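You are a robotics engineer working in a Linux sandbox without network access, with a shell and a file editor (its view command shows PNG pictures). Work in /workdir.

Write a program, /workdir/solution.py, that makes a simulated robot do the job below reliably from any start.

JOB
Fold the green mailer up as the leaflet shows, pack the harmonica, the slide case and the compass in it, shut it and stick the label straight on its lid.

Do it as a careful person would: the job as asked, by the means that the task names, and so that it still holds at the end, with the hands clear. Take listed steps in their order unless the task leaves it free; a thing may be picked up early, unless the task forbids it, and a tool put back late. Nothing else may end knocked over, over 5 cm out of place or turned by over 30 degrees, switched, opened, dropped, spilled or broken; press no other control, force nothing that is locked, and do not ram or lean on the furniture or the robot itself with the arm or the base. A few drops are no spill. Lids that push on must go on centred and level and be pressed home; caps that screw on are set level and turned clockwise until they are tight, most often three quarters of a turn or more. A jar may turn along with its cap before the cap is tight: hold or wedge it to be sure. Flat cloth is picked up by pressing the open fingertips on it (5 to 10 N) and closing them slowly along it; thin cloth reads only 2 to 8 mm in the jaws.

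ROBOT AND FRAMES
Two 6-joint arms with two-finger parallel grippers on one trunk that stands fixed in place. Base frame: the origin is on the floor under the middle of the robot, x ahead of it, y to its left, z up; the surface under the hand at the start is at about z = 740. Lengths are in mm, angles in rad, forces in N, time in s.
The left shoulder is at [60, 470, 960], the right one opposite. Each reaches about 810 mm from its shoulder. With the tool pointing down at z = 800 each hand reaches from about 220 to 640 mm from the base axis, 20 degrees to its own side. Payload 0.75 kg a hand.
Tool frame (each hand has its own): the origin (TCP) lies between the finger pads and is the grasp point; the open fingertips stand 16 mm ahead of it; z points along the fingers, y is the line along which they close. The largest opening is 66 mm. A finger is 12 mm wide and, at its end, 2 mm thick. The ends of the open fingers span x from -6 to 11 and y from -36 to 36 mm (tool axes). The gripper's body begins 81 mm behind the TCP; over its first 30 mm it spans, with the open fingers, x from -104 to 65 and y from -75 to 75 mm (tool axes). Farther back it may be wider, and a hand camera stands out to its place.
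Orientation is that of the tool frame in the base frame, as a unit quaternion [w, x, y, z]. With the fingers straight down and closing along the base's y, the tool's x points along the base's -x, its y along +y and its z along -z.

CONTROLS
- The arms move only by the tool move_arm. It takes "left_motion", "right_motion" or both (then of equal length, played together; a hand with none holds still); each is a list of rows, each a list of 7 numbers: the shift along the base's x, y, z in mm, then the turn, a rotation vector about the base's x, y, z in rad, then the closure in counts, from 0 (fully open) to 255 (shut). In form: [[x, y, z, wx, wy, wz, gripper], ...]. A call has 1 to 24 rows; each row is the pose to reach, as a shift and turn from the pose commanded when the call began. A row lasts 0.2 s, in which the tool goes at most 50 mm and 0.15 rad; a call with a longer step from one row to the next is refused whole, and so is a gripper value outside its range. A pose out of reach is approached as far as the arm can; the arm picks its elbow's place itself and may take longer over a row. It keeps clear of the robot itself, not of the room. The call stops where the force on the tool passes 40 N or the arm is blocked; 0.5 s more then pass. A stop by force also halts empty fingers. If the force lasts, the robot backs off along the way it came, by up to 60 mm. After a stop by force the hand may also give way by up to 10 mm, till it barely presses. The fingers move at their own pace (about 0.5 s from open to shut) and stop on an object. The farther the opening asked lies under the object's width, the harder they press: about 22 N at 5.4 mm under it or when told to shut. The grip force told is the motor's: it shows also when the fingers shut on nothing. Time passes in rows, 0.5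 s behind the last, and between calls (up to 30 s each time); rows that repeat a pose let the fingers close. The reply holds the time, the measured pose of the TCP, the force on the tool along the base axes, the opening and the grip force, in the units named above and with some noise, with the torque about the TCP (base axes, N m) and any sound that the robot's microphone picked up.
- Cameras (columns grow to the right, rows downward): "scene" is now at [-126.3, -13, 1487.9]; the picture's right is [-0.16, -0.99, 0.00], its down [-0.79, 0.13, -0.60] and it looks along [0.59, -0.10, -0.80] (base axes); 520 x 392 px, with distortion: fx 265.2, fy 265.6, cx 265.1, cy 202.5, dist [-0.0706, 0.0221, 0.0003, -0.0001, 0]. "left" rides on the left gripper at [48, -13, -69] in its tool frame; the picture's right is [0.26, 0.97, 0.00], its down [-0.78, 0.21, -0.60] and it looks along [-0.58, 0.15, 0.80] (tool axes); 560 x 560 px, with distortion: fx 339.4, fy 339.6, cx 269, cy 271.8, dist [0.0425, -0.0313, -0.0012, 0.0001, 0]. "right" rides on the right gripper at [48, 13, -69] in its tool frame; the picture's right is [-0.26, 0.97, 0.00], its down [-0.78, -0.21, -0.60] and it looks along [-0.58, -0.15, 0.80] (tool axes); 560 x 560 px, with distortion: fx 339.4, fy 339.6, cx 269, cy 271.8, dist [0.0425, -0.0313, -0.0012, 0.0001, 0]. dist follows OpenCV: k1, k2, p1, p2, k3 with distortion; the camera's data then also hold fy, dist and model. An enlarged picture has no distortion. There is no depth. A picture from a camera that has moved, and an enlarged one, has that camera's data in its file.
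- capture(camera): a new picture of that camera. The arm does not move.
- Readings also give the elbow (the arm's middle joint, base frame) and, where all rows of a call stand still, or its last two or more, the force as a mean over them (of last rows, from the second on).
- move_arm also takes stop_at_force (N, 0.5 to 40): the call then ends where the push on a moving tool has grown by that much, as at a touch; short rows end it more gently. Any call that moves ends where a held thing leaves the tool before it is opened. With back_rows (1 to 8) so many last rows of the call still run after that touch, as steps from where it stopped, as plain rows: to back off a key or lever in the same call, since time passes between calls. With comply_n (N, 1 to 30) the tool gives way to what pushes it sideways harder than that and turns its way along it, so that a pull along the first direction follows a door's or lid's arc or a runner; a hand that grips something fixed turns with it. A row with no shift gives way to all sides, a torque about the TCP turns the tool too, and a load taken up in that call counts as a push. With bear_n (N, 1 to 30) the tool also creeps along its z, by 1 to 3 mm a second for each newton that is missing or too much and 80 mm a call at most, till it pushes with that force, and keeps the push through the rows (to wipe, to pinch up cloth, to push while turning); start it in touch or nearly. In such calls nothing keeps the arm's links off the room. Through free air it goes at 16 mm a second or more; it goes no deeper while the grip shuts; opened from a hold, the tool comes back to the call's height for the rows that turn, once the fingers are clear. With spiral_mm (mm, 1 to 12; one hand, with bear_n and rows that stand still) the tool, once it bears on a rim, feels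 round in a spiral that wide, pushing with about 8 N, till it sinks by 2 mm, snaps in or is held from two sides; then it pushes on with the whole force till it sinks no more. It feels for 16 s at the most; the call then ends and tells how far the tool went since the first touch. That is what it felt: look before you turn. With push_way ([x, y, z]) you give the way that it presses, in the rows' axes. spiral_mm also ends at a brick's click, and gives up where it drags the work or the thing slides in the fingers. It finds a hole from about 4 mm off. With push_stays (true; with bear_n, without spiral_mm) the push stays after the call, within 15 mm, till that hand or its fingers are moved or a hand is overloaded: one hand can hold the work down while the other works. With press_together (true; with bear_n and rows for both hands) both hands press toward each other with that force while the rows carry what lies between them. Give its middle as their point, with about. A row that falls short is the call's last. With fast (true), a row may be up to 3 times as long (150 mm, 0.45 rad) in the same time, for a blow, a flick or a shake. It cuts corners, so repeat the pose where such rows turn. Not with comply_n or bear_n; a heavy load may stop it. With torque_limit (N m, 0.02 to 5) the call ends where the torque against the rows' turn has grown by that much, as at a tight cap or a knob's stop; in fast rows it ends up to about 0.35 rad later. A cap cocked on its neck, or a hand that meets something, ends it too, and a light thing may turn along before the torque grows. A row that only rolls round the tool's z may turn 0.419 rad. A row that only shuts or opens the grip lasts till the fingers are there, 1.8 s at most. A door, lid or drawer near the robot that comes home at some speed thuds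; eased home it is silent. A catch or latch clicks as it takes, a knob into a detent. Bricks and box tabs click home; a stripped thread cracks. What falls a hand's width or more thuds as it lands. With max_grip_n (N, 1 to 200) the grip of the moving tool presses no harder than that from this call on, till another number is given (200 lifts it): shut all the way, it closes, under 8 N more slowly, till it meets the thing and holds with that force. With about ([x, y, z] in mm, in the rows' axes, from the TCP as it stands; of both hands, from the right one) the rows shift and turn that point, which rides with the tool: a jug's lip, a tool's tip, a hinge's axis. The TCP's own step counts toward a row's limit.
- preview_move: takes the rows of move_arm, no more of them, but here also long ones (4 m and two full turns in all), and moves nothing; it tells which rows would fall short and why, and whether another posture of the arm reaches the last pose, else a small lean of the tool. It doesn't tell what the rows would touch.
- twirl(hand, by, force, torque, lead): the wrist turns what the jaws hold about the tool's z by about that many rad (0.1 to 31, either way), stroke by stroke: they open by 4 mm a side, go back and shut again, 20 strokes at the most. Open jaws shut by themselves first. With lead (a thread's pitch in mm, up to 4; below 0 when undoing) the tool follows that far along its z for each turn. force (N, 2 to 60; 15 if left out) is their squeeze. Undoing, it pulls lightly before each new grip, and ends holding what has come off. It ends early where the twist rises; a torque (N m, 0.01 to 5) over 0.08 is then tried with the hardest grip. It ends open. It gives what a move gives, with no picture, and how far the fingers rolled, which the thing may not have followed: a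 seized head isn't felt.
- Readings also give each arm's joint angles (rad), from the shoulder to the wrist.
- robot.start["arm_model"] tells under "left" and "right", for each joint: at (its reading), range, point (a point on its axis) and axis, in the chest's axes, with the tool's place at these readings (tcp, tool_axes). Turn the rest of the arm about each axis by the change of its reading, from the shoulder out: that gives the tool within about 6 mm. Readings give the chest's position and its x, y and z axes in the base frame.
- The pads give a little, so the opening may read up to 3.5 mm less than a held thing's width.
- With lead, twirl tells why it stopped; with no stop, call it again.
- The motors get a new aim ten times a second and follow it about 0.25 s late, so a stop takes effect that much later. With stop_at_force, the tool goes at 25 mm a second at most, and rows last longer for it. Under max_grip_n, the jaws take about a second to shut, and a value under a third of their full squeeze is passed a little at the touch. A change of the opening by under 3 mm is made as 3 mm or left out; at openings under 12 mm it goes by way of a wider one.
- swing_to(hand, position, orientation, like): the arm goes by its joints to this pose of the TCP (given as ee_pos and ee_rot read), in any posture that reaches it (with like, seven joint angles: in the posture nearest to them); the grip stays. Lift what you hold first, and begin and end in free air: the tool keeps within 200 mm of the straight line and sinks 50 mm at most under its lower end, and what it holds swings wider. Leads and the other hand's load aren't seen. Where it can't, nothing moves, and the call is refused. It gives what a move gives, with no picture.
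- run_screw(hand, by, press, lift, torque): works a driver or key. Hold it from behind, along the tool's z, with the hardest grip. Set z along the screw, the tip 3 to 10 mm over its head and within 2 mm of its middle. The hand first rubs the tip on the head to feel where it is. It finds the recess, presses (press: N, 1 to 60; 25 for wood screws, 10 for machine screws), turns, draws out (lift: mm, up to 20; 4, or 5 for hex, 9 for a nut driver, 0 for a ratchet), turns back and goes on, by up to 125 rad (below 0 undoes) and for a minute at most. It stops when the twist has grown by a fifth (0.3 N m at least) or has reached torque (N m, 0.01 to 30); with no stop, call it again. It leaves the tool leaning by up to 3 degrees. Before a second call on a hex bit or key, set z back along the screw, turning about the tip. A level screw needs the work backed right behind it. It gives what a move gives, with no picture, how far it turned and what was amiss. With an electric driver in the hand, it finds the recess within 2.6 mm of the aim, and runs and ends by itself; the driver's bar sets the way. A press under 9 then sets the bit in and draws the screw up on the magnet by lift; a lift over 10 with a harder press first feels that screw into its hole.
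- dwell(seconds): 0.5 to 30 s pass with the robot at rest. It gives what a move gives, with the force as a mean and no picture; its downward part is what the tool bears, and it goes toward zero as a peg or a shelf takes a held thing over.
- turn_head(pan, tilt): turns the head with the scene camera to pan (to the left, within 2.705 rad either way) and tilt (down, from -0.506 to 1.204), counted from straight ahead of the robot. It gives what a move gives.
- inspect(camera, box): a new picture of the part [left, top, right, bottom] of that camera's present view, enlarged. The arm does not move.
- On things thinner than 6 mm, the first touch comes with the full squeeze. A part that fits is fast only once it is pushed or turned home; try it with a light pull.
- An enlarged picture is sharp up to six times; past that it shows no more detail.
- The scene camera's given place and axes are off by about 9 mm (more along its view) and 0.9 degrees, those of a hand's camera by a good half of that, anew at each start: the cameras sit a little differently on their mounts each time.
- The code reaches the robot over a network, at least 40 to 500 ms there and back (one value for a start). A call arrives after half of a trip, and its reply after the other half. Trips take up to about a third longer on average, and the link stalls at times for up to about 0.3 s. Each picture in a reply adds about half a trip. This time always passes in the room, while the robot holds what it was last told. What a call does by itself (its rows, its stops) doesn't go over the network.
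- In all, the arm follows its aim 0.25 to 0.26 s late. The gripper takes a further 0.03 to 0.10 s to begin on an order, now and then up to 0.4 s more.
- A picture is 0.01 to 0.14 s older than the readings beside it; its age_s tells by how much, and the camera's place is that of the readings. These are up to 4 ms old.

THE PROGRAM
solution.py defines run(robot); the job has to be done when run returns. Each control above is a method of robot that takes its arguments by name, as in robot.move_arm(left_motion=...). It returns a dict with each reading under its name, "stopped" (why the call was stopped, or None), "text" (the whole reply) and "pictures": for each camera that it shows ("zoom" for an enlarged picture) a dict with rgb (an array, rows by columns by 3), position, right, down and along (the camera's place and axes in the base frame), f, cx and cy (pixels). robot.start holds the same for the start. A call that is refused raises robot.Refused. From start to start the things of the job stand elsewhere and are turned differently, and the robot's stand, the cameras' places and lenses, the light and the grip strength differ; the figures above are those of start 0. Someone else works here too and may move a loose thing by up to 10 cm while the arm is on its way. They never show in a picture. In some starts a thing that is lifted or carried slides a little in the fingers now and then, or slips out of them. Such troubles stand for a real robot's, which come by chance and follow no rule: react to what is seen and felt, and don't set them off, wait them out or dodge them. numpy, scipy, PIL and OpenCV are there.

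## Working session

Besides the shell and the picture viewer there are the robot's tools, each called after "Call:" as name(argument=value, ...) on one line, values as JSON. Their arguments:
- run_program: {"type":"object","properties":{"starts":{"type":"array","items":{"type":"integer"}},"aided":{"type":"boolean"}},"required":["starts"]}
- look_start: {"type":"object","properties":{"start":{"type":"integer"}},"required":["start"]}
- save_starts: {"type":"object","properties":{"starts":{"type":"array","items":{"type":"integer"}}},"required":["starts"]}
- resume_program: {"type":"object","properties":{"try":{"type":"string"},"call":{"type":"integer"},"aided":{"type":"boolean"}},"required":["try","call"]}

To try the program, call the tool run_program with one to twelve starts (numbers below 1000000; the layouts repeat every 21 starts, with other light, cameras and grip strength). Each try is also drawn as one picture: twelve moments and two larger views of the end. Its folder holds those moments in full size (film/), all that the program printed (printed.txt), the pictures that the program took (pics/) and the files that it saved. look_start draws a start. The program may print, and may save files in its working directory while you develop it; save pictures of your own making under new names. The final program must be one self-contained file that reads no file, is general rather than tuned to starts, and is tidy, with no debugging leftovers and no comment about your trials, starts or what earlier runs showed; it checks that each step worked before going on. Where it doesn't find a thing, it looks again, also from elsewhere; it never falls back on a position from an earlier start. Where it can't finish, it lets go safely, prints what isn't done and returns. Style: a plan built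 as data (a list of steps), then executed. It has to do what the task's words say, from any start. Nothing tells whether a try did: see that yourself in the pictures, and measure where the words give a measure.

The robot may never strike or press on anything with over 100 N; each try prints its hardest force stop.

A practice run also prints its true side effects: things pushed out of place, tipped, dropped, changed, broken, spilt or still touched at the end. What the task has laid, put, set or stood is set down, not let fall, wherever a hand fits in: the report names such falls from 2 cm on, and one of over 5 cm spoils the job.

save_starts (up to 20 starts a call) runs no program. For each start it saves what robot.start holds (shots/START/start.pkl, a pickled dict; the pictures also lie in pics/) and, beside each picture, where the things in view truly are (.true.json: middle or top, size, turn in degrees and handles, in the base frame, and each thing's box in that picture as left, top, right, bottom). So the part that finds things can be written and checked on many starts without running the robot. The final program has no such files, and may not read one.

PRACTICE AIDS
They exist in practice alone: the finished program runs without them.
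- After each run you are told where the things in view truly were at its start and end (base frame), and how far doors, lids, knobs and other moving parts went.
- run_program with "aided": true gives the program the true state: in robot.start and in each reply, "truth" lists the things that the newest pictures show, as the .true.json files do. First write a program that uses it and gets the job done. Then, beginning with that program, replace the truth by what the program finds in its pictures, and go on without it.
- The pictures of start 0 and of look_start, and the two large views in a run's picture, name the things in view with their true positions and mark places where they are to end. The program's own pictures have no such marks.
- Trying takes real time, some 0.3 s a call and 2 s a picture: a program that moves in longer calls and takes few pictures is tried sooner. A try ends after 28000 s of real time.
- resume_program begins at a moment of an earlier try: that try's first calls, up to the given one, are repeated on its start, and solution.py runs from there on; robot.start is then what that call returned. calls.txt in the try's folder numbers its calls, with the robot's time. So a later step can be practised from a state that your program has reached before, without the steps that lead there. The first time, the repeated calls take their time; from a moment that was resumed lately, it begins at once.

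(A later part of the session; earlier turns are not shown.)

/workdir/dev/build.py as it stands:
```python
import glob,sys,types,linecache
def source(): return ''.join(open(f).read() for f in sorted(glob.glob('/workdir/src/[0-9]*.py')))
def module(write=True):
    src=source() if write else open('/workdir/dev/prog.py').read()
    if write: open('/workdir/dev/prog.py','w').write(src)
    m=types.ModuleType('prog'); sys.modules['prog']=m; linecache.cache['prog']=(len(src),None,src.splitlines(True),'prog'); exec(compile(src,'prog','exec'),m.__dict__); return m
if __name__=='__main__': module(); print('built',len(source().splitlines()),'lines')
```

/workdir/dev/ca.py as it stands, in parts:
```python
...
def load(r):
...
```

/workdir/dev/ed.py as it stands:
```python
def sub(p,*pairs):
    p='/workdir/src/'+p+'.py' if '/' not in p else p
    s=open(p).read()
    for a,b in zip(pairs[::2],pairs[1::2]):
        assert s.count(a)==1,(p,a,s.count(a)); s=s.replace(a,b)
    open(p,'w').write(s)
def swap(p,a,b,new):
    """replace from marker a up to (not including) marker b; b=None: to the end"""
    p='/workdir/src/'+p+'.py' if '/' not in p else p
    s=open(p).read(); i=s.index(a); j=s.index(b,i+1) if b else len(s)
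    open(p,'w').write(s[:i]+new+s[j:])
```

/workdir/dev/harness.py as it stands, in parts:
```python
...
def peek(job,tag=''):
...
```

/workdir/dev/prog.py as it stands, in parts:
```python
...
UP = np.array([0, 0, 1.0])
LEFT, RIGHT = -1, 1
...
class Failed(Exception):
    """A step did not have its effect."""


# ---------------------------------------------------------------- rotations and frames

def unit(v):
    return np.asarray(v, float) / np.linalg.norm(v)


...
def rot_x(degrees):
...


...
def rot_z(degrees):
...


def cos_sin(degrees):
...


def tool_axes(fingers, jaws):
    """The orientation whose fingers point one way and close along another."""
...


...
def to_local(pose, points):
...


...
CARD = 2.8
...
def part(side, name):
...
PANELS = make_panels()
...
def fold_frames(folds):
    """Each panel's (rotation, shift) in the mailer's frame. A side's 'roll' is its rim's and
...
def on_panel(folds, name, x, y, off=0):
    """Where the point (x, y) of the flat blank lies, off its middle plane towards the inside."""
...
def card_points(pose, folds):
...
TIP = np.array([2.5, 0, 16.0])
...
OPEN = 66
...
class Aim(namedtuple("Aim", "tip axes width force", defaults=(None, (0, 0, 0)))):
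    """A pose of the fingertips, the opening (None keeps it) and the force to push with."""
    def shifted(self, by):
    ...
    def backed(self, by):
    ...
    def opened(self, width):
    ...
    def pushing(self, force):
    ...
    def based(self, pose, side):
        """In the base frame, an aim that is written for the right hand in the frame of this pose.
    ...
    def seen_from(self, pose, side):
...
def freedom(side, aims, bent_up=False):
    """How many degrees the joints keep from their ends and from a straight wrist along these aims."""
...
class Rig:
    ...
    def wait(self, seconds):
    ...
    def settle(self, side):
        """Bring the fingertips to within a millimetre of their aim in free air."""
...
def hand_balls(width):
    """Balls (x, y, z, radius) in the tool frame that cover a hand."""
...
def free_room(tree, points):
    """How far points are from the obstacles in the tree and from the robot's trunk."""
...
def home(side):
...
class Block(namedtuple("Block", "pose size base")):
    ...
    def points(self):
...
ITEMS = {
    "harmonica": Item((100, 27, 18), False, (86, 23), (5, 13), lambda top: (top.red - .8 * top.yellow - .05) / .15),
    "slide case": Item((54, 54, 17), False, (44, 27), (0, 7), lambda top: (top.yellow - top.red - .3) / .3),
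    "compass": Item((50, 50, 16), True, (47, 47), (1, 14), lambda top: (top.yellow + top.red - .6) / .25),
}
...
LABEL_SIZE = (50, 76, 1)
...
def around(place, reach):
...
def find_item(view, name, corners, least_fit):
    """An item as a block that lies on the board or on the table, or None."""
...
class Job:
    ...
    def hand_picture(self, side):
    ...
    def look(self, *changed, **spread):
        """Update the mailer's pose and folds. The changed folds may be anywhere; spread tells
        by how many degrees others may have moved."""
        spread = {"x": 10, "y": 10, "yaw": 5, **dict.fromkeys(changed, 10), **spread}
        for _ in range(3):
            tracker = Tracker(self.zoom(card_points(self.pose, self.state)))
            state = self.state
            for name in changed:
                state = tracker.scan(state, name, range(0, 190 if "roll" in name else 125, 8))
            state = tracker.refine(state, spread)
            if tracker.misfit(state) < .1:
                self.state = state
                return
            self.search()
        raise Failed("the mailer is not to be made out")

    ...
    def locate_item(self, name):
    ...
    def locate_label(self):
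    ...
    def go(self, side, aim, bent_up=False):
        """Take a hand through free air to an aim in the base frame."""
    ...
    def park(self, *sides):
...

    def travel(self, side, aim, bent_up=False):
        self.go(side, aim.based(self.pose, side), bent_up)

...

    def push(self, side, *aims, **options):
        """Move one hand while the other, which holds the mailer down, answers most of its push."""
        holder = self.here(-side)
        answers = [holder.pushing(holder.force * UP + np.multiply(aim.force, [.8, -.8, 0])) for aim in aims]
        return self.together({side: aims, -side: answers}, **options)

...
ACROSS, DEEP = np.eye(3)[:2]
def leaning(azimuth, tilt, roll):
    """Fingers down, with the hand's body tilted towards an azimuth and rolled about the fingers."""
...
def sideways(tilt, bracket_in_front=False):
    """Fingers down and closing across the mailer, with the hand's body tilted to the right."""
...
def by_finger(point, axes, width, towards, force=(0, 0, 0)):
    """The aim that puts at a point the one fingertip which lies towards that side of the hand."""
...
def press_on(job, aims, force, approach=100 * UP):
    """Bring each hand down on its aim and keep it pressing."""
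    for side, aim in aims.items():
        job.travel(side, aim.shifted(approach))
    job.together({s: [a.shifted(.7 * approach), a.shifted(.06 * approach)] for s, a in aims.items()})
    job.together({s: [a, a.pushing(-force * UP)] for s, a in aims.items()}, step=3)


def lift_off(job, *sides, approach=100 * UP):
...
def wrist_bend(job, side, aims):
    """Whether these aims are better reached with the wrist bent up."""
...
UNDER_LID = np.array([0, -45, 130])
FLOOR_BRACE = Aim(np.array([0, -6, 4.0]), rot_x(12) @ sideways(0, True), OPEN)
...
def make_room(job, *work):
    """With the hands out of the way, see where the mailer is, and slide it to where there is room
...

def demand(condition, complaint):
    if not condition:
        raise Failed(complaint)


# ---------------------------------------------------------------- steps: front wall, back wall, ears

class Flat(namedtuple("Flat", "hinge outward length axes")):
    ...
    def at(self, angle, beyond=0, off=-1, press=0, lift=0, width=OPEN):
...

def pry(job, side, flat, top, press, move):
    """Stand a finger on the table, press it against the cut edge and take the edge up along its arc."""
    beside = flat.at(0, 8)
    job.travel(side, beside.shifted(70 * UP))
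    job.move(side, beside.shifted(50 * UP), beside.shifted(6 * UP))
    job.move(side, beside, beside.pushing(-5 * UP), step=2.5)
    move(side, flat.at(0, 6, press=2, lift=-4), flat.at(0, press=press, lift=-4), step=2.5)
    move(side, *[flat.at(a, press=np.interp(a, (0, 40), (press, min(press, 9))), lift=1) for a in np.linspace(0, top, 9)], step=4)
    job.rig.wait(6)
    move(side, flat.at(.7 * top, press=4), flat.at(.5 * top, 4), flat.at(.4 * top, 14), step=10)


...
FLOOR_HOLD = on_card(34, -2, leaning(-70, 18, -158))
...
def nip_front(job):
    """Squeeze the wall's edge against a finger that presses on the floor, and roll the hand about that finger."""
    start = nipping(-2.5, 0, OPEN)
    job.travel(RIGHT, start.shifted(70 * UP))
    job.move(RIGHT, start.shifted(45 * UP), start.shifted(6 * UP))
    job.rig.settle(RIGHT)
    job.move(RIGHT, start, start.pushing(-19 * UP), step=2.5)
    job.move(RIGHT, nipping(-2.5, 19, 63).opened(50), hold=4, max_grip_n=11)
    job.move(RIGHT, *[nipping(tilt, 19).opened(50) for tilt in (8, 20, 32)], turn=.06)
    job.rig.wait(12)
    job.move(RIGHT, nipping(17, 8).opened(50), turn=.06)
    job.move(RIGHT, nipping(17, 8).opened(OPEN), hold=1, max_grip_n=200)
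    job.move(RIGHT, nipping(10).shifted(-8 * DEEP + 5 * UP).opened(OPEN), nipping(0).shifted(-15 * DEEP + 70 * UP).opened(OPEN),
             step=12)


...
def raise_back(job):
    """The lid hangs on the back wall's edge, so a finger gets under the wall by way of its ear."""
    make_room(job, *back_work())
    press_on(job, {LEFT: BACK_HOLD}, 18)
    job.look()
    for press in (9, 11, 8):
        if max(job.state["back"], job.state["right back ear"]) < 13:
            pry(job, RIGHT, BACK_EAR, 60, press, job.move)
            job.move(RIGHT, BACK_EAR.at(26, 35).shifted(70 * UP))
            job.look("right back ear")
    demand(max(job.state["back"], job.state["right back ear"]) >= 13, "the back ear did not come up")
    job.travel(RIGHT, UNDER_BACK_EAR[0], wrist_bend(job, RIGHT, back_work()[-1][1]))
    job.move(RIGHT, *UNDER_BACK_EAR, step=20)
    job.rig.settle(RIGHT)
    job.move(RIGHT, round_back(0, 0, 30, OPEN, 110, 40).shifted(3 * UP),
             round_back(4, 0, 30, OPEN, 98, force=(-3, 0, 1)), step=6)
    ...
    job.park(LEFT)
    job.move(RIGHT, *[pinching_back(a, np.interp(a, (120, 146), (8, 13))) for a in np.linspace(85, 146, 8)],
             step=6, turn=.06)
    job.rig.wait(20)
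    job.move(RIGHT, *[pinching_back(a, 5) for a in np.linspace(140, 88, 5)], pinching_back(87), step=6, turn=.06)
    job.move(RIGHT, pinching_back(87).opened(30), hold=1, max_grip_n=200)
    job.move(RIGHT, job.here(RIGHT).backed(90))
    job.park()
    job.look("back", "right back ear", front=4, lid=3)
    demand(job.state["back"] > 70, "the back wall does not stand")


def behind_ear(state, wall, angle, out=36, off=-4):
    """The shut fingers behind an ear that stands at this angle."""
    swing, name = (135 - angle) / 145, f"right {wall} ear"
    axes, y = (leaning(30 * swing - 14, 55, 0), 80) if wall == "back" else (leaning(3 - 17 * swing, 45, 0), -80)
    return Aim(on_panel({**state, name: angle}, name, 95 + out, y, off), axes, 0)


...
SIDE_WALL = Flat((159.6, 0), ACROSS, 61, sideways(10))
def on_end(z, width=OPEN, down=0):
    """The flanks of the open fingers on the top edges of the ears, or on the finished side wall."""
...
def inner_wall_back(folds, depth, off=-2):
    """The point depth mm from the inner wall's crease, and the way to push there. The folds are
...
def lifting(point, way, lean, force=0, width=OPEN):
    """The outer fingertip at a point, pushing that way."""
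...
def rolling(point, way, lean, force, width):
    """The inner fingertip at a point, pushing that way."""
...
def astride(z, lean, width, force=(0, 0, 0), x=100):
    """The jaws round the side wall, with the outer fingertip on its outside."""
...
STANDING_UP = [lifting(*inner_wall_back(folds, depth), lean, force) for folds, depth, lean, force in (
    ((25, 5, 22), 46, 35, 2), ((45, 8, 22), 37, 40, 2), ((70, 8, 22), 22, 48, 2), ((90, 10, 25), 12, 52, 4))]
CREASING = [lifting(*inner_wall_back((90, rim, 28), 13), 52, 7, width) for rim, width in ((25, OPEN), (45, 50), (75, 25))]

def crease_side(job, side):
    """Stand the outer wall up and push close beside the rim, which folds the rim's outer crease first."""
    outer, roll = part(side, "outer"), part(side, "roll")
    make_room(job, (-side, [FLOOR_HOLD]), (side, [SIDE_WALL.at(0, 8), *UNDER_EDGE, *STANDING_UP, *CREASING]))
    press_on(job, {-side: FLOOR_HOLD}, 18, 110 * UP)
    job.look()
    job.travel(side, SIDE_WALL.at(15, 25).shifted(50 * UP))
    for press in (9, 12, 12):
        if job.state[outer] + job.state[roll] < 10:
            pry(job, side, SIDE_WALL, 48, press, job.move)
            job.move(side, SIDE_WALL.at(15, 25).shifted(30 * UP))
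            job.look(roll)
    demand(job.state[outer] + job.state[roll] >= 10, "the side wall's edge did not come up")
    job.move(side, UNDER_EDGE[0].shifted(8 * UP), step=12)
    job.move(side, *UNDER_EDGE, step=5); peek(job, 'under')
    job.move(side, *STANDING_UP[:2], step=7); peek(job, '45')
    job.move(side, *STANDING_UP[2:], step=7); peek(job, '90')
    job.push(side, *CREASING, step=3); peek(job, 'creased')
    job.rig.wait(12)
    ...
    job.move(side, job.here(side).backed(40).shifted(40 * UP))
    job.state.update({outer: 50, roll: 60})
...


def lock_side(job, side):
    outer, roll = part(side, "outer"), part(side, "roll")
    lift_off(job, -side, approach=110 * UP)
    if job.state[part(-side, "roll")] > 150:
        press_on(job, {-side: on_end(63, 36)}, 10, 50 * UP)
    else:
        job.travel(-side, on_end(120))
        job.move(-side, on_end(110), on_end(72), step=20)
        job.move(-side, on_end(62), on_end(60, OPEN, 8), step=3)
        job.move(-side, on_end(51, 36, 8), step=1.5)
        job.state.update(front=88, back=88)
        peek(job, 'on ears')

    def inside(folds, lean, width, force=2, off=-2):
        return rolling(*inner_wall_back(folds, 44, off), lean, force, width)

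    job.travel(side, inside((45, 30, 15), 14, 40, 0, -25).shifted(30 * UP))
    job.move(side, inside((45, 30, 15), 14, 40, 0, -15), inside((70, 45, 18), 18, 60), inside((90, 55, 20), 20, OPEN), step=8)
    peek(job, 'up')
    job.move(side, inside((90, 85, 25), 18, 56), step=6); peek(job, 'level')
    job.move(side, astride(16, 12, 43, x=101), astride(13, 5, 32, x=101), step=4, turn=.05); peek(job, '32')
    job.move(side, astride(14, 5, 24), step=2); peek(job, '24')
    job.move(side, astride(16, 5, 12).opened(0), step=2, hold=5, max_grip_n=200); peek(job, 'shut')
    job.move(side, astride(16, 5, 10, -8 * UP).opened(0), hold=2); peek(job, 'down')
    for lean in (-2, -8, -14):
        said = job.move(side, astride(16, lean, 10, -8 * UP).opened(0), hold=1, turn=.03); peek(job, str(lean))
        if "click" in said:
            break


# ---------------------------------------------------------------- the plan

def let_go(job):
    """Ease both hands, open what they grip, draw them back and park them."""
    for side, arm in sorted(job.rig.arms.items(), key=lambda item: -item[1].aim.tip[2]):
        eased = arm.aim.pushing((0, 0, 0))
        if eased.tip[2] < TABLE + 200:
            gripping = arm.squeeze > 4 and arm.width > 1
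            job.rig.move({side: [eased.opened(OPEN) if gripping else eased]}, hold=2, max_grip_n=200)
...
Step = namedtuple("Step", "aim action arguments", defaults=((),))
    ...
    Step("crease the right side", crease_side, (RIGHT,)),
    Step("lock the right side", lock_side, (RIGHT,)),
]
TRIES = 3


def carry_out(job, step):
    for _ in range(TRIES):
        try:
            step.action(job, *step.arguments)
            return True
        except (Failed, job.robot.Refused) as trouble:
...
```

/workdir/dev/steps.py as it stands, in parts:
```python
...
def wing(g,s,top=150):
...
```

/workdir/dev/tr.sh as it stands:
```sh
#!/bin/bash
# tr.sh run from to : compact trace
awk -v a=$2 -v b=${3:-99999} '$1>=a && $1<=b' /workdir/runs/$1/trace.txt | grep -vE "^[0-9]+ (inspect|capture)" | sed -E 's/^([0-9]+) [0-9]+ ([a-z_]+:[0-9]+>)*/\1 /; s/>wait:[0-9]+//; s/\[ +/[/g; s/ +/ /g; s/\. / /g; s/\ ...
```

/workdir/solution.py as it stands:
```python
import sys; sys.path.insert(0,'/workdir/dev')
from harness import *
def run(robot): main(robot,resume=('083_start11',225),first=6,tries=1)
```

```bash
cd /workdir
python3 - <<'EOF'
import sys; sys.path.insert(0,'/workdir/dev')
from ed import *
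swap('50_job','    def travel(self','    def push(self','''    def travel(self, side, aim, bent_up=False, pose=None):
        self.go(side, aim.based(self.pose if pose is None else pose, side), bent_up)

    def hover(self, aims, bent_up=False):
        """Take hands to their aims and make sure that the mailer has not been moved meanwhile."""
        for side, aim in aims.items():
            self.travel(side, aim, bent_up)
        before = self.pose
        self.look()
        demand(np.linalg.norm((self.pose - before) * [1, 1, 100]) < 12, "the mailer was moved")

    def here(self, side):
        return self.rig.arms[side].aim.seen_from(self.pose, side)

    def together(self, ways, pose=None, **options):
        pose = self.pose if pose is None else pose
        return self.rig.move({side: [aim.based(pose, side) for aim in aims] for side, aims in ways.items()}, **options)

    def move(self, side, *aims, **options):
        return self.together({side: aims}, **options)

''')
sub('60_handling','''def demand(condition, complaint):
    if not condition:
        raise Failed(complaint)


''','','''    for side, aim in aims.items():
        job.travel(side, aim.shifted(approach))
''','''    job.hover({side: aim.shifted(approach) for side, aim in aims.items()})
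''')
sub('00_head','''    """A step did not have its effect."""

''','''    """A step did not have its effect."""


def demand(condition, complaint):
    if not condition:
        raise Failed(complaint)

''')
sub('65_walls','    job.travel(RIGHT, start.shifted(70 * UP))\n','    job.hover({RIGHT: start.shifted(70 * UP)})\n')
swap('65_walls','def behind_ear(',None,'''class Tab(namedtuple("Tab", "name y tilt azimuths force")):
    """An ear or a wing. The shut fingers push it round at y, and swing between two azimuths."""

    def behind(self, state, angle, out=36, off=-4, push=0):
        name = part(RIGHT, self.name)
        rot, shift = fold_frames({**state, name: angle})[name]
        return Aim(rot @ [PANELS[name].hinge[0] + out, self.y, CARD / 2 + off] + shift,
                   leaning(np.interp(angle, (-10, 152), self.azimuths), self.tilt, 0), 0,
                   push * self.force * (rot[:, 2] - .5 * (angle < 60) * rot[:, 0]))


EARS = [Tab("back ear", 80, 55, (16, -17), 0), Tab("front ear", -80, 45, (-14, 5), 0)]
WINGS = [Tab("wing", 160, 55, (16, -16), 3)]
OVERFOLD = 152


def fold_tabs(job, side, tabs, hold, force, approach):
    """Fold a side's ears or its wing so far that they spring back to a right angle."""
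    make_room(job, (-side, [hold]), *[(side, [tab.behind(job.state, a, 45, -14) for a in (-10, 140)]) for tab in tabs])
    press_on(job, {-side: hold}, force, approach)
    job.look()
    for tab in tabs:
        start = job.state[part(side, tab.name)]
        if start > 80:
            continue
        clear = tab.behind(job.state, start - 10, 45, -14)
        job.travel(side, clear.shifted(55 * ACROSS + 70 * UP), wrist_bend(job, side, [clear, tab.behind(job.state, 140)]))
        job.move(side, clear.shifted(35 * ACROSS + 40 * UP), clear)
        job.push(side, *[tab.behind(job.state, a, push=1) for a in np.linspace(start, OVERFOLD, 11)], step=9)
        job.rig.wait(16)
        clear = tab.behind(job.state, 75, off=-14)
        job.push(side, *[tab.behind(job.state, a) for a in np.linspace(OVERFOLD, 85, 4)], clear,
                 clear.shifted(50 * ACROSS + 55 * UP), step=14)
        job.state[part(side, tab.name)] = 90
    lift_off(job, -side, approach=approach)
    job.park()
    names = [part(side, tab.name) for tab in tabs]
    job.look(*names, front=5, back=5, lid=3)
    demand(min(job.state[name] for name in names) > 78, "the card springs back too far")


def fold_ears(job, side):
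    fold_tabs(job, side, EARS, FLOOR_HOLD, 15, 110 * UP)


def fold_wing(job, side):
    fold_tabs(job, side, WINGS, FLOOR_BRACE, 22, UNDER_LID)


''')
swap('70_sides','def lock_side(',None,'''def lock_side(job, side):
    """Roll the inner wall in, pinch both walls together and rock the hand till the tabs click home."""
    outer, roll = part(side, "outer"), part(side, "roll")
    lift_off(job, -side, approach=110 * UP)
    if job.state[part(-side, "roll")] > 150:
        press_on(job, {-side: on_end(63, 36)}, 10, 50 * UP)
    else:
        job.travel(-side, on_end(120))
        job.move(-side, on_end(110), on_end(72), step=20)
        job.move(-side, on_end(62), on_end(60, OPEN, 8), step=3)
        job.move(-side, on_end(51, 36, 8), step=1.5)
        job.state.update(front=88, back=88)
        peek(job, 'on ears')

    def inside(folds, lean, width, force=2, off=-2):
        return rolling(*inner_wall_back(folds, 44, off), lean, force, width)

    job.travel(side, inside((45, 30, 15), 14, 40, 0, -25).shifted(30 * UP))
    job.move(side, inside((45, 30, 15), 14, 40, 0, -15), inside((70, 45, 18), 18, 60), inside((90, 55, 20), 20, OPEN), step=8)
    job.move(side, inside((90, 85, 25), 18, 56), step=6); peek(job, 'level')
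    job.move(side, astride(16, 12, 43, x=101), astride(13, 5, 32, x=101), step=4, turn=.05); peek(job, '32')
    job.move(side, astride(14, 5, 24), step=2); peek(job, '24')
    said = job.move(side, astride(16, 5, 12).opened(0), step=2, hold=5, max_grip_n=200); peek(job, 'shut')
    for lean in (5, -2, -8, -14):
        if "click" not in said:
            said = job.move(side, astride(16, lean, 10, -8 * UP).opened(0), hold=1, turn=.03); peek(job, str(lean))
    job.state.update({outer: 90, roll: 180})
    job.move(side, astride(16, 0, 10).opened(0), turn=.05)
    job.move(side, astride(16, 0, 10).opened(34), hold=2)
    job.move(side, job.here(side).backed(85), step=15)
    lift_off(job, -side, approach=60 * UP)
    job.park()
    job.look(outer, roll, front=5, back=5, **{part(-side, ear.name): 5 for ear in EARS})
    demand(job.state[outer] > 80 and job.state[roll] > 160, "the side wall's tabs did not take")
    job.state.update({outer: 90, roll: 180, "front": 90, "back": 90, **{part(side, ear.name): 90 for ear in EARS}})


''')
sub('70_sides','''step=5); peek(job, 'under')''','step=5)',"step=7); peek(job, '45')","step=7)")
EOF
cat > src/75_packing.py <<'EOF'
# ---------------------------------------------------------------- step: pack an item

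Place = namedtuple("Place", "tip picked laid turns")
ALONG, CROSSWISE = leaning(0, 0, 0), rot_x(10) @ sideways(0, True)
PLACES = {
    "harmonica": Place((0, 33, 16), ALONG, rot_x(30) @ ALONG, (0, 180)),
    "slide case": Place((-32, -16, 10), CROSSWISE, CROSSWISE, range(0, 360, 90)),
    "compass": Place((35, -16, 10), CROSSWISE, CROSSWISE, range(0, 360, 30)),
}
GENTLE_GRIP = 13


def best_grasp(job, name, block):
    """The grasp in the item's own frame that leaves the joints and the fingers the most room."""
    others = cKDTree(np.vstack([card_points(job.pose, job.state),
                                *[thing.points() for n, thing in job.things.items() if n not in (name, "board")]]))
    balls = hand_balls(OPEN)

    def merit(grasp):
        aim = grasp.based(block.pose, RIGHT)
        room = (free_room(others, aim.tip + (balls[:, :3] - TIP) @ aim.axes.T) - balls[:, 3]).min()
        return min(freedom(RIGHT, [aim, aim.shifted(100 * UP)]), 20 + 2 * room)

    return max((Aim(np.array([0, 0, block.base + 6.0]), rot_z(turn) @ PLACES[name].picked, OPEN)
                for turn in PLACES[name].turns), key=merit)


def holds(job, name):
    return abs(job.rig.arms[RIGHT].width - ITEMS[name].size[1]) < 6


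def pick(job, name):
    """Take an item, after a second look at it from close by."""
    block = job.locate_item(name)
    grasp = best_grasp(job, name, block)
    job.travel(RIGHT, grasp.shifted(100 * UP), pose=block.pose)
    job.move(RIGHT, grasp.shifted(70 * UP), pose=block.pose)
    job.rig.settle(RIGHT)
    seen = find_item(job.hand_picture(RIGHT), name, around(block.pose, 80), .6)
    print(name, block, seen)
    demand(seen and np.linalg.norm(seen.pose[:2] - block.pose[:2]) < 12, f"the {name} was moved")
    symmetry = np.radians(PLACES[name].turns[1])
    turned = 0 if ITEMS[name].round else (seen.pose[2] - block.pose[2] + symmetry / 2) % symmetry - symmetry / 2
    pose = np.r_[seen.pose[:2], block.pose[2] + turned]
    job.move(RIGHT, grasp.shifted(22 * UP), pose=pose, step=20)
    job.rig.settle(RIGHT)
    job.move(RIGHT, grasp, pose=pose, step=8)
    job.move(RIGHT, grasp.opened(0), pose=pose, hold=3, max_grip_n=GENTLE_GRIP)
    demand(holds(job, name), f"the {name} is not between the fingers")
    del job.things[name]
    job.load[RIGHT] = [(x, 0, 13, 30) for x in (-30, 0, 30)]
    job.move(RIGHT, grasp.opened(0).shifted(110 * UP), pose=pose, step=20)


def pack(job, name):
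    place = PLACES[name]
    laid = Aim(np.array(place.tip, float), place.laid, 0)
    make_room(job, (RIGHT, [laid, laid.backed(125)]))
    pick(job, name)
    job.hover({RIGHT: laid.backed(125)})
    demand(holds(job, name), f"the {name} slipped out")
    job.move(RIGHT, laid.backed(15), step=15)
    job.rig.settle(RIGHT)
    job.move(RIGHT, laid, step=5)
    job.move(RIGHT, laid.opened(ITEMS[name].size[1] + 8), hold=2, max_grip_n=200)
    job.load[RIGHT] = ()
    job.move(RIGHT, job.here(RIGHT).backed(110), step=20)
    seen = find_item(job.hand_picture(RIGHT), name, around(job.pose, 100), .3)
    print(name, seen and to_local(job.pose, [*seen.pose[:2], 0]), seen)
    job.park()


EOF
cat > src/80_lid.py <<'EOF'
# ---------------------------------------------------------------- steps: the tuck flap and the lid

UPRIGHT = {"back": 90}


def round_flap(angle, width, down=0, out=14):
    """The jaws round the tuck flap of the upright lid."""
    rot, shift = fold_frames({**UPRIGHT, "flap": angle})["flap"]
    return Aim(rot @ [0, 224.5 + out, CARD / 2] + shift, rot @ rot_x(-90) @ ALONG, width, -down * UP)


def over_corner(lid, flap, down, back=22, gap=0, tilt=None, width=None):
    """One fingertip on the lid, back mm from the flap's crease. Unless the hand's tilt and
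    opening are given, the other one is on the flap and holds it at its angle."""
    folds = {**UPRIGHT, "lid": lid, "flap": flap}
    on_lid = on_panel(folds, "lid", 0, 224.5 - back, -CARD / 2 - gap)
    if tilt is None:
        span = on_lid - on_panel(folds, "flap", 0, 224.5 + 34, -CARD / 2)
        tilt, width = np.degrees(np.arctan2(span[2], span[1])), np.linalg.norm(span)
    return by_finger(on_lid, rot_x(tilt) @ ALONG, width, rot_x(tilt) @ DEEP, -down * UP)


ABOVE_LID = over_corner(0, 60, 0, -45, 3, 0, 38)
TUCKING = [over_corner(lid, 118, np.interp(lid, (13, 50), (9, 5))) for lid in (13, 20, 28, 36, 44, 52, 60, 68)]
CLOSING = [over_corner(71, 105, 4, tilt=35, width=55), over_corner(74, 100, 4, tilt=10, width=OPEN),
           over_corner(90, 90, 4, tilt=10, width=OPEN), over_corner(90, 90, 12, tilt=10, width=OPEN)]


def lid_work():
    return [(RIGHT, [round_flap(0, 40, out=70), *[round_flap(a, 0) for a in (0, 50, 102)]]),
            (RIGHT, [ABOVE_LID, *TUCKING[::3], *CLOSING[:3]])]


def fold_flap(job):
    make_room(job, *lid_work())
    job.hover({RIGHT: round_flap(0, 40, out=85)})
    job.move(RIGHT, round_flap(0, 40, out=70), round_flap(0, 40), step=15)
    job.rig.settle(RIGHT)
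    job.move(RIGHT, round_flap(0, 0), hold=4, max_grip_n=22)
    demand(1 < job.rig.arms[RIGHT].width < 7, "the flap is not between the fingers")
    job.move(RIGHT, *[round_flap(a, 0, 6) for a in np.linspace(0, 102, 10)], step=6, turn=.06)
    job.rig.wait(16)
    job.move(RIGHT, *[round_flap(a, 0, 4) for a in np.linspace(102, 70, 5)], round_flap(68, 0), step=6, turn=.08)
    job.move(RIGHT, round_flap(68, 24), hold=1, max_grip_n=200)
    job.move(RIGHT, round_flap(68, 24, out=75), step=20)
    job.state["flap"] = 58
    job.park()
    job.look("flap", lid=5)
    demand(job.state["flap"] > 40, "the flap springs back too far")


def shut_lid(job):
    """Grip lid and flap over their corner, which holds the flap in, and bring both down into the mailer."""
    make_room(job, *lid_work())
    job.hover({RIGHT: ABOVE_LID.shifted(35 * UP)})
    job.move(RIGHT, ABOVE_LID.shifted(20 * UP), ABOVE_LID, step=15)
    job.rig.settle(RIGHT)
    job.move(RIGHT, over_corner(2, 60, 2, -20, 3, 0, 38), over_corner(5, 60, 5, 0, 3, 0, 42),
             over_corner(10, 60, 8, 20, 2, 0, 42), step=6); peek(job, 'down')
    job.move(RIGHT, TUCKING[0], step=3); peek(job, 'grip')
    job.move(RIGHT, *TUCKING[1:5], step=6, turn=.06); peek(job, '44')
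    job.move(RIGHT, *TUCKING[5:], step=6, turn=.06); peek(job, '68')
    job.move(RIGHT, *CLOSING, step=4); peek(job, 'shut')
    job.rig.wait(15)
    job.move(RIGHT, job.here(RIGHT).pushing((0, 0, 0)).shifted(70 * UP), step=10)
    job.state.update(lid=90, flap=90)
    job.park()
    job.look("lid")
    demand(job.state["lid"] > 85, "the lid does not stay shut")


EOF
cat > src/85_label.py <<'EOF'
# ---------------------------------------------------------------- step: the label

LID_TOP = 58.5
FREE_LENGTH = 65.5
DABBING = leaning(0, 42, 0)


def at_label(y, z, width, pitch=58):
    """The jaws one above the other, pointing along the label, with the lower fingertip at (y, z)."""
    return by_finger(np.array([0, y, z]), rot_x(-pitch) @ tool_axes([*cos_sin(78), 0], -UP), width, -UP)


def laying(slope, lift=0, width=0, back=0):
    """The held end of the label while its far end lies on the lid."""
    cos, sin = cos_sin(slope)
    length = FREE_LENGTH - np.interp(slope, (9, 34), (1.5, 0))
    return at_label(LABEL_SIZE[1] / 2 - length * cos - back, LID_TOP + length * sin + lift, width, 42)


def dab(y, z, down=0):
    return Aim(np.array([0, y, LID_TOP + z]), DABBING, 0, -down * UP)


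def take_label(job):
    label = job.locate_label()
    job.travel(LEFT, at_label(-55, 150, 50), pose=label)
    job.move(LEFT, at_label(-55, 120, 50), at_label(-52, 62, 50), pose=label, step=20)
    job.rig.settle(LEFT); job.hand_picture(LEFT); print(label, job.robot.T.get('label'))
    job.move(LEFT, at_label(-32, 62, 50), at_label(-30, 71, 50), at_label(-27, 78, 46), pose=label, step=4); job.hand_picture(LEFT)
    job.move(LEFT, at_label(-27, 82, 20), at_label(-28, 88, 0), pose=label, step=3, hold=4, max_grip_n=20); job.hand_picture(LEFT)
    job.move(LEFT, at_label(-32, 105, 0), at_label(-32, 160, 0), pose=label, step=6); job.hand_picture(LEFT)
    job.load[LEFT] = [(0, 0, 50, 40)]


def stick_label(job):
    make_room(job, (LEFT, [laying(42, 70), laying(9), laying(9, 0, 14, 30)]), (RIGHT, [dab(32, 0), dab(-33, 0)]))
    take_label(job)
    job.hover({LEFT: laying(42, 70)})
    job.move(LEFT, laying(42, 12), step=12)
    job.rig.settle(LEFT); job.hand_picture(LEFT); print(job.pose, job.robot.T.get('label')); peek(job)
    job.move(LEFT, laying(42, -2), *map(laying, (34, 26, 18, 9)), step=4); job.hand_picture(LEFT); peek(job)
    job.load[LEFT] = ()
    job.travel(RIGHT, dab(40, 50).backed(50))
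    for y in (32, 16):
        job.move(RIGHT, dab(y, 14), dab(y, 3.5), dab(y, 2.5, 6), step=6, hold=2)
        job.move(RIGHT, dab(y, 14 if y > 20 else 2.5, 0 if y > 20 else 6), step=8)
    job.move(LEFT, laying(9, 0, 14), hold=2, max_grip_n=200)
    job.move(LEFT, laying(9, 0, 14, 10), laying(9, 0, 14, 30), step=3)
    job.move(LEFT, laying(9, 60, 14, 50), step=15)
    job.park(LEFT)
    for y in (0, -12, -24, -33):
        job.move(RIGHT, job.here(RIGHT).pushing((0, 0, 0)).shifted(11 * UP), dab(y, 14), dab(y, 3.5), dab(y, 2.5, 6), step=6, hold=2)
    lift_off(job, RIGHT, approach=70 * UP)
    job.park()
    job.look(); print(job.pose, job.robot.T.get('label'))


EOF
python3 - <<'EOF'
import sys; sys.path.insert(0,'/workdir/dev')
from ed import *
sub('90_plan','''    Step("lock the right side", lock_side, (RIGHT,)),
''','''    Step("lock the right side", lock_side, (RIGHT,)),
    Step("crease the left side", crease_side, (LEFT,)),
    Step("lock the left side", lock_side, (LEFT,)),
    Step("fold the right wing", fold_wing, (RIGHT,)),
    Step("fold the left wing", fold_wing, (LEFT,)),
    *[Step(f"pack the {name}", pack, (name,)) for name in ITEMS],
    Step("fold the tuck flap", fold_flap),
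    Step("shut the lid", shut_lid),
    Step("stick the label on", stick_label),
''')
EOF
python3 dev/build.py; sed -i "s/resume=('083_start11',225),first=6/resume=('085_start11',255),first=7/" solution.py
```

```text
built 1799 lines
```

Call:
resume_program(try="085_start11", call=255, aided=true)

```text
start 11: the program ran to its end; ended at 803 s after 119 calls; force stops 0; side effects: none; picture: runs/086_start11/film.png
truly, at the start (base frame, mm): green mailer middle [356.0, -4.0, 741.0], turned -90.0 degrees; harmonica middle [379.0, -297.0, 757.0], turned 5.0 degrees; green mailer inside top [360.0, -4.0, 743.0], turned -90.0 degrees; slide case middle [365.0, -468.0, 756.0], turned 6.0 degrees; compass middle [402.0, -382.0, 756.0], turned -18.0 degrees; label middle [367.0, 372.0, 815.0], turned -97.0 degrees; green mailer front wall middle [271.0, -4.0, 741.0], turned to 0.0 degrees (shut 90.0, open 0.0); green mailer left front ear middle [272.0, 116.0, 741.0], turned to -0.0 degrees (shut 90.0, open 0.0); green mailer left outer wall middle [357.0, 123.0, 741.0], turned to -0.0 degrees (shut 90.0, open 0.0); green mailer right front ear middle [271.0, -123.0, 741.0], turned to -0.0 degrees (shut 90.0, open 0.0); green mailer back wall middle [442.0, -5.0, 741.0], turned to -0.0 degrees (shut 90.0, open 0.0); green mailer right outer wall middle [355.0, -132.0, 741.0], turned to -0.0 degrees (shut 90.0, open 0.0); green mailer left wall top middle [357.0, 156.0, 741.0], turned to 0.0 degrees (shut 90.0, open 0.0); green mailer left back ear middle [441.0, 115.0, 741.0], turned to 0.0 degrees (shut 90.0, open 0.0); green mailer right wall top middle [355.0, -164.0, 741.0], turned to 0.0 degrees (shut 90.0, open 0.0); green mailer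 left inner wall middle [357.0, 187.0, 741.0], turned to 0.0 degrees (shut 90.0, open 0.0)
truly, at the end (base frame, mm): green mailer middle [393.0, -17.0, 742.0], turned -89.0 degrees; harmonica middle [379.0, -297.0, 757.0], turned 5.0 degrees; green mailer inside top [397.0, -17.0, 743.0], turned -89.0 degrees; slide case middle [365.0, -468.0, 756.0], turned 6.0 degrees; compass middle [402.0, -382.0, 756.0], turned -18.0 degrees; label middle [367.0, 372.0, 815.0], turned -97.0 degrees; label feeder middle [412.0, 366.0, 777.0], turned -97.0 degrees; keepsake board middle [382.0, -382.0, 744.0], turned 2.0 degrees; green mailer right lid wing middle [456.0, -124.0, 855.0], turned to -0.5 degrees (shut 90.0, open 0.0); green mailer right wall top middle [395.0, -112.0, 799.0], turned to 95.0 degrees (shut 90.0, open 0.0); green mailer left wall top middle [390.0, 117.0, 791.0], turned to 34.8 degrees (shut 90.0, open 0.0); green mailer left lid wing middle [450.0, 93.0, 855.0], turned to 0.0 degrees (shut 90.0, open 0.0); green mailer right outer wall middle [395.0, -116.0, 771.0], turned to 89.6 degrees (shut 90.0, open 0.0); green mailer left inner wall middle [390.0, 90.0, 803.0], turned to 74.5 degrees (shut 90.0, open 0.0); green mailer right inner wall middle [395.0, -109.0, 770.0], turned to 85.4 degrees (shut 90.0, open 0.0); green mailer left outer wall middle [390.0, 99.0, 765.0], turned to 52.0 degrees (shut 90.0, open 0.0)
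truly, parts that move: green mailer front wall turns from 90 (shut) to 0 (open) degrees: 0 at the start, 0 to 90.5 on the way, 90.5 at the end; green mailer left front ear turns from 90 (shut) to 0 (open) degrees: -0 at the start, -0 to 102.3 on the way, 88.9 at the end; green mailer left outer wall turns from 90 (shut) to 0 (open) degrees: -0 at the start, -0 to 90.5 on the way, 52 at the end; green mailer right front ear turns from 90 (shut) to 0 (open) degrees: -0 at the start, -0 to 115.8 on the way, 89.5 at the end; green mailer back wall turns from 90 (shut) to 0 (open) degrees: -0 at the start, -0 to 88.5 on the way, 88.5 at the end; green mailer right outer wall turns from 90 (shut) to 0 (open) degrees: -0 at the start, -0 to 97.1 on the way, 89.6 at the end; green mailer left wall top turns from 90 (shut) to 0 (open) degrees: 0 at the start, 0 to 61.9 on the way, 34.8 at the end; green mailer left back ear turns from 90 (shut) to 0 (open) degrees: 0 at the start, 0 to 98.8 on the way, 89.2 at the end
Trouble while trying to lock the left side: the side wall's tabs did not take
FAILED 9 lock the left side @335 392,-18,-88.5 d[ 1.2 -0.3  0.5] F=90/? B=88/? lfe=90/? lbe=92/? lo=49/? lr=110/34+74 rfe=91/89 rbe=92/? ro=90/89 rr=180/95+85
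```

```bash
cd /workdir; grep -E "PEEK|END|click|stopped" runs/086_start11/trace.txt | cut -c1-200
```

```text
264 PEEK on ears F=88 lfe=92 lbe=91 ri=11 rt=31 x=394 y=9 yaw=-88
270 PEEK level lfe=93 lbe=92 ri=37 rt=75 rfe=90 ro=90 rbe=90 x=394 y=9 yaw=-88
272 PEEK 32 lfe=98 lbe=95 ri=68 rt=84 rfe=89 ro=89 rbe=89 x=394 y=12 yaw=-88
274 PEEK 24 lfe=101 lbe=98 ri=75 rt=87 rfe=89 ro=88 rbe=89 x=394 y=14 yaw=-89
276 PEEK shut lfe=102 lbe=98 ri=109 rt=70 rfe=89 ro=89 rbe=89 x=393 y=14 yaw=-89
278 PEEK 5 lfe=102 lbe=98 ri=109 rt=70 rfe=89 ro=89 rbe=89 x=393 y=14 yaw=-89
280 PEEK -2 lfe=102 lbe=98 ri=102 rt=77 rfe=89 ro=90 rbe=89 x=393 y=14 yaw=-89
281 627 lock_side:1532  |r [92 -3 17] e[-3.3 -0.3  1.6] f[ 5 -4 11] w10/24 heard: click, click
282 PEEK -8 lfe=102 lbe=98 ri=100 rt=79 rfe=89 ro=90 rbe=90 x=393 y=14 yaw=-89
293 END 7 lock the right side True 390,13,-89.0 d[ 0.9 -0.4  0. ] F=90/? B=87/? lfe=90/90 lbe=92/91 rfe=88/? rbe=91/? ro=90/? rr=187/79+-1
329 PEEK 90 F=90 B=88 ri=100 rt=79 lt=7 rfe=89 ro=89 rbe=89 li=33 x=397 y=-13 yaw=-89
331 PEEK creased F=90 lfe=90 lbe=91 ri=100 lo=90 lt=24 rfe=89 ro=89 rbe=89 li=82 x=397 y=-13 yaw=-89
335 END 8 crease the left side True 401,-15,-88.1 d[ 6.2 -1.1  0.9] F=90/90 B=90/88 lfe=90/? lbe=92/? lo=42/? lr=62/13+45 rfe=90/89 rbe=90/89 ro=90/89 rr=180/79+100
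349 PEEK level lfe=90 lbe=91 ri=93 lo=89 rt=85 lt=27 rfe=89 ro=89 rbe=89 li=89 x=396 y=-13 yaw=-89
351 PEEK 32 lfe=89 lbe=89 ri=91 lo=89 rt=88 lt=26 rfe=89 ro=90 rbe=89 li=125 x=396 y=-15 yaw=-89
353 PEEK 24 lfe=90 lbe=90 ri=88 lo=90 rt=91 lt=29 rfe=89 ro=89 rbe=89 li=132 x=395 y=-17 yaw=-89
355 PEEK shut lfe=89 lbe=89 ri=87 lo=90 rt=92 lt=57 rfe=89 ro=89 rbe=89 li=121 x=394 y=-16 yaw=-89
357 PEEK 5 lfe=89 lbe=89 ri=87 lo=90 rt=92 lt=59 rfe=89 ro=89 rbe=89 li=120 x=394 y=-16 yaw=-89
359 PEEK -2 lfe=89 lbe=89 ri=87 lo=90 rt=93 lt=60 rfe=89 ro=89 rbe=89 li=118 x=394 y=-16 yaw=-89
361 PEEK -8 lfe=90 lbe=90 ri=87 lo=90 rt=93 lt=61 rfe=89 ro=89 rbe=89 li=118 x=394 y=-16 yaw=-89
363 PEEK -14 lfe=90 lbe=90 ri=86 lo=90 rt=94 lt=61 rfe=89 ro=89 rbe=89 li=117 x=394 y=-16 yaw=-89
374 END 9 lock the left side False 392,-18,-88.5 d[ 1.2 -0.3  0.5] F=90/? B=88/? lfe=90/? lbe=92/? lo=49/? lr=110/34+74 rfe=91/89 rbe=92/? ro=90/89 rr=180/95+85
```

```bash
cd /workdir; dev/tr.sh 086_start11 294 335; ls runs/086_start11/pics/*zoom.png | wc -l;  python3 dev/sheet.py pics/a.png 3 0.7 $(ls runs/086_start11/pics/*zoom.png | tail -n +12 | head -6)
```

```text
294 LOOK 394,12,-88.2 d[4.4 -0.9 0.9] F=90/? B=90/? lfe=90/90 lbe=92/91 rfe=90/? rbe=90/? ro=90/? rr=180/79+-1 
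298 LOOK 393,12,-88.6 d[3.4 -0.6 0.4] F=90/90 B=90/87 lfe=90/90 lbe=92/? rfe=90/89 rbe=90/? ro=90/? rr=180/79+100 
299 press_on:1153 |r [0 -9 7] e[-0.1 -0.5 -4.5] f[8 -5 2] w66/0 
300 press_on:1154 |r [-1 -7 3] e[-0.7 -0.9 -0.8] f[-14 9 26] w66/0 
301 slide_mailer:1216 |r [28 -6 4] e[5.3 -1.1 -0.4] f[-13 4 14] w66/0 
302 lift_off:1159 |r [0 -51 134] e[0.4 0.5 -0.1] f[1 -1 -4] w66/0 
306 LOOK 397,-15,-88.3 d[4 -0.1 0.7] F=90/? B=90/? lfe=90/? lbe=92/? rfe=90/89 rbe=90/? ro=90/89 rr=180/79+100 
311 LOOK 398,-15,-88.2 d[4.4 -0 0.8] F=90/90 B=90/88 lfe=90/? lbe=92/? rfe=90/89 rbe=90/89 ro=90/89 rr=180/79+100 
312 press_on:1153 |r [37 -3 11] e[3.2 -1.3 -0.6] f[-2 0 2] w0/18 
313 press_on:1154 |r [38 -3 4] e[3.9 -1.4 -1.1] f[1 0 23] w0/18 
314 LOOK 400,-15,-87.5 d[5.8 -0.7 1.6] F=90/90 B=90/88 lfe=90/89 lbe=92/? rfe=90/89 rbe=90/89 ro=90/89 rr=180/79+100 
317 pry:1256 |l [-197 -1 11] e[-1.1 -1.4 -1.2] f[0 2 2] w66/0 
318 pry:1257 |l [-197 -2 6] e[-1.3 -2 -0.1] f[-1 0 17] w66/0 
319 pry:1258 |l [-187 -2 6] e[1.3 -2.3 0.3] f[-14 -3 6] w66/1 
320 pry:1259 |l [-167 -3 51] e[1.8 -2.7 -0.7] f[-7 0 1] w66/1 
321 wait:378 |l [-164 -3 54] e[5 -3.1 2.1] f[-5 0 0] w66/1 |r [38 -6 4] e[4.1 -1.3 -1.2] f[0 0 24] w0/19 
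322 pry:1261 |l [-200 -2 28] e[-1.4 -1.8 -2.7] f[5 4 -3] w66/0 
323 crease_side:1492 |l [-212 -2 57] e[-1.2 -2.1 -1.6] f[5 5 -4] w66/0 
324 LOOK 400,-15,-87.5 d[5.8 -1.3 1.5] F=90/90 B=90/88 lfe=90/? lbe=92/? lr=18/0+21 rfe=90/89 rbe=90/89 ro=90/89 rr=180/79+100 
325 crease_side:1495 |l [-201 1 22] e[-0.6 0.9 0.1] f[1 0 3] w66/0 
326 crease_side:1496 |l [-179 -1 36] e[-0.8 -1 -0.8] f[5 4 -5] w66/0 
327 crease_side:1497 |l [-129 0 104] e[0.9 -0.1 -0.5] f[-2 -1 -2] w66/0 
328 crease_side:1498 |l [-69 -1 105] e[2.9 -0.7 2 ] f[-5 -3 4] w66/0 
329 PEEK 90 F=90 B=88 ri=100 rt=79 lt=7 rfe=89 ro=89 rbe=89 li=33 x=397 y=-13 yaw=-89
330 crease_side:1499 |l [-72 -2 75] e[-0.9 -1.6 4.8] f[-1 -3 17] w26/0 |r [38 -6 4] e[4.1 -1.2 -1.2] f[-6 4 23] w0/18 
331 PEEK creased F=90 lfe=90 lbe=91 ri=100 lo=90 lt=24 rfe=89 ro=89 rbe=89 li=82 x=397 y=-13 yaw=-89
332 wait:378 |l [-72 -2 75] e[-0.8 -1.6 4.6] f[0 -3 17] w25/0 |r [38 -6 4] e[4.1 -1.3 -1.2] f[-5 2 22] w0/18 
333 crease_side:1501 |l [-123 -2 89] e[-1.6 -1.8 -3.6] f[4 4 -4] w66/0 |r [38 -6 4] e[4 -1.5 -1.1] f[5 -1 18] w0/18 
334 crease_side:1502 |l [-152 -1 156] e[0.7 -1 -1.8] f[4 5 -2] w66/0 
335 LOOK 401,-15,-88.1 d[6.2 -1.1 0.9] F=90/90 B=90/88 lfe=90/? lbe=92/? lo=42/? lr=62/13+45 rfe=90/89 rbe=90/89 ro=90/89 rr=180/79+100 
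335 END 8 crease the left side True 401,-15,-88.1 d[6.2 -1.1 0.9] F=90/90 B=90/88 lfe=90/? lbe=92/? lo=42/? lr=62/13+45 rfe=90/89 rbe=90/89 ro=90/89 rr=180/79+100
335 SNAP 9 lock the left side
29
```

View /workdir/pics/a.png

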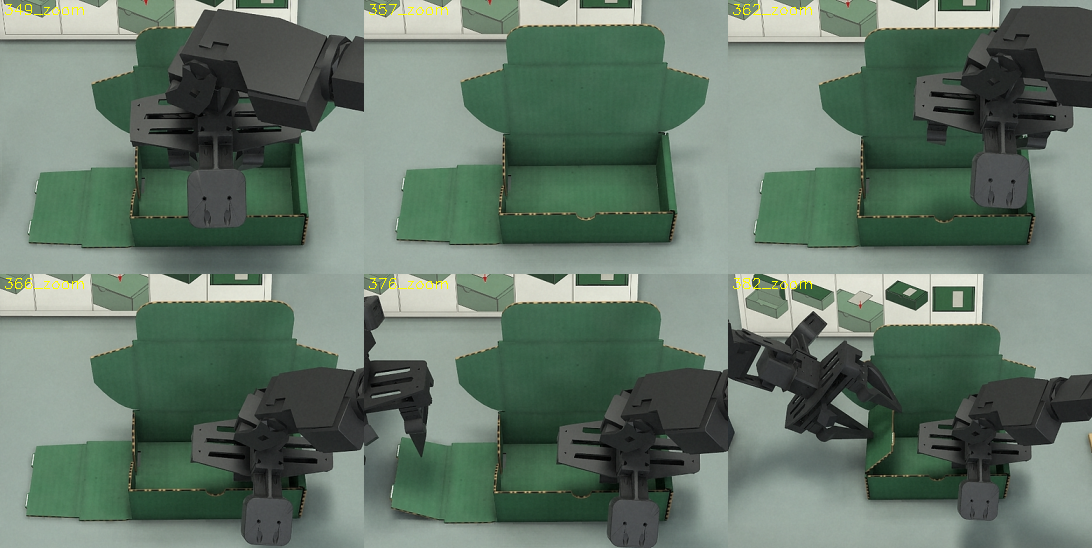

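```bash
cd /workdir; python3 - <<'EOF'
import sys; sys.path.insert(0,'/workdir/dev')
from ed import *
sub('50_job','''spread = {"x": 10, "y": 10, "yaw": 5, **dict.fromkeys(changed, 10), **spread}''',
 '''standing = {wall: 3 for wall in ("front", "back") if self.state[wall] > 30}
        spread = {"x": 10, "y": 10, "yaw": 5, **standing, **dict.fromkeys(changed, 10), **spread}''')
sub('65_walls','job.look(*names, front=5, back=5, lid=3)','job.look(*names, front=6, back=6)','job.look("back", "right back ear", front=4, lid=3)','job.look("back", "right back ear", lid=3)',
 'def pry(job, side, flat, top, press, move):','def pry(job, side, flat, top, press, seconds):',
 '    move(side, flat.at(0, 6','    job.move(side, flat.at(0, 6','    move(side, *[flat.at(a','    job.move(side, *[flat.at(a','    job.rig.wait(6)\n    move(side','    job.rig.wait(seconds)\n    job.move(side',
 '60, press, job.move)','60, press, 6)')
sub('70_sides','''    for press in (9, 12, 12):
        if job.state[outer] + job.state[roll] < 10:
            pry(job, side, SIDE_WALL, 48, press, job.move)''','''    for top, press in ((40, 8), (46, 11), (50, 12)):
        if job.state[outer] + job.state[roll] < 9:
            pry(job, side, SIDE_WALL, top, press, 3)''','job.state[roll] >= 10,','job.state[roll] >= 9,',
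 '((70, 8, 22), 22, 48, 2), ((90, 10, 25), 12, 52, 4))]','((70, 8, 20), 18, 48, 2), ((88, 8, 18), 7, 52, 3))]',
 '''CREASING = [lifting(*inner_wall_back((90, rim, 28), 13), 52, 7, width) for rim, width in ((25, OPEN), (45, 50), (75, 25))]''',
 '''CREASING = [lifting(*inner_wall_back((90, rim, 20), depth), 52, force, width)
            for rim, depth, force, width in ((20, 8, 9, OPEN), (45, 10, 11, 56), (75, 11, 12, 30))]''',
 '''job.look(outer, roll, front=5, back=5, **{part(-side, ear.name): 5 for ear in EARS})''','''job.look(outer, roll, **{part(-side, ear.name): 5 for ear in EARS})''',
 '''{outer: 90, roll: 180, "front": 90, "back": 90, **''','''{outer: 90, roll: 180, **''',
 "job.push(side, *CREASING, step=3); peek(job, 'creased')","job.push(side, CREASING[0], step=3); peek(job, 'c0'); job.push(side, CREASING[1], step=3); peek(job, 'c1'); job.push(side, CREASING[2], step=3); peek(job, 'creased')")
EOF
python3 dev/build.py; sed -i "s/resume=('085_start11',255),first=7/resume=('086_start11',293),first=8/" solution.py
```

```text
built 1801 lines
```

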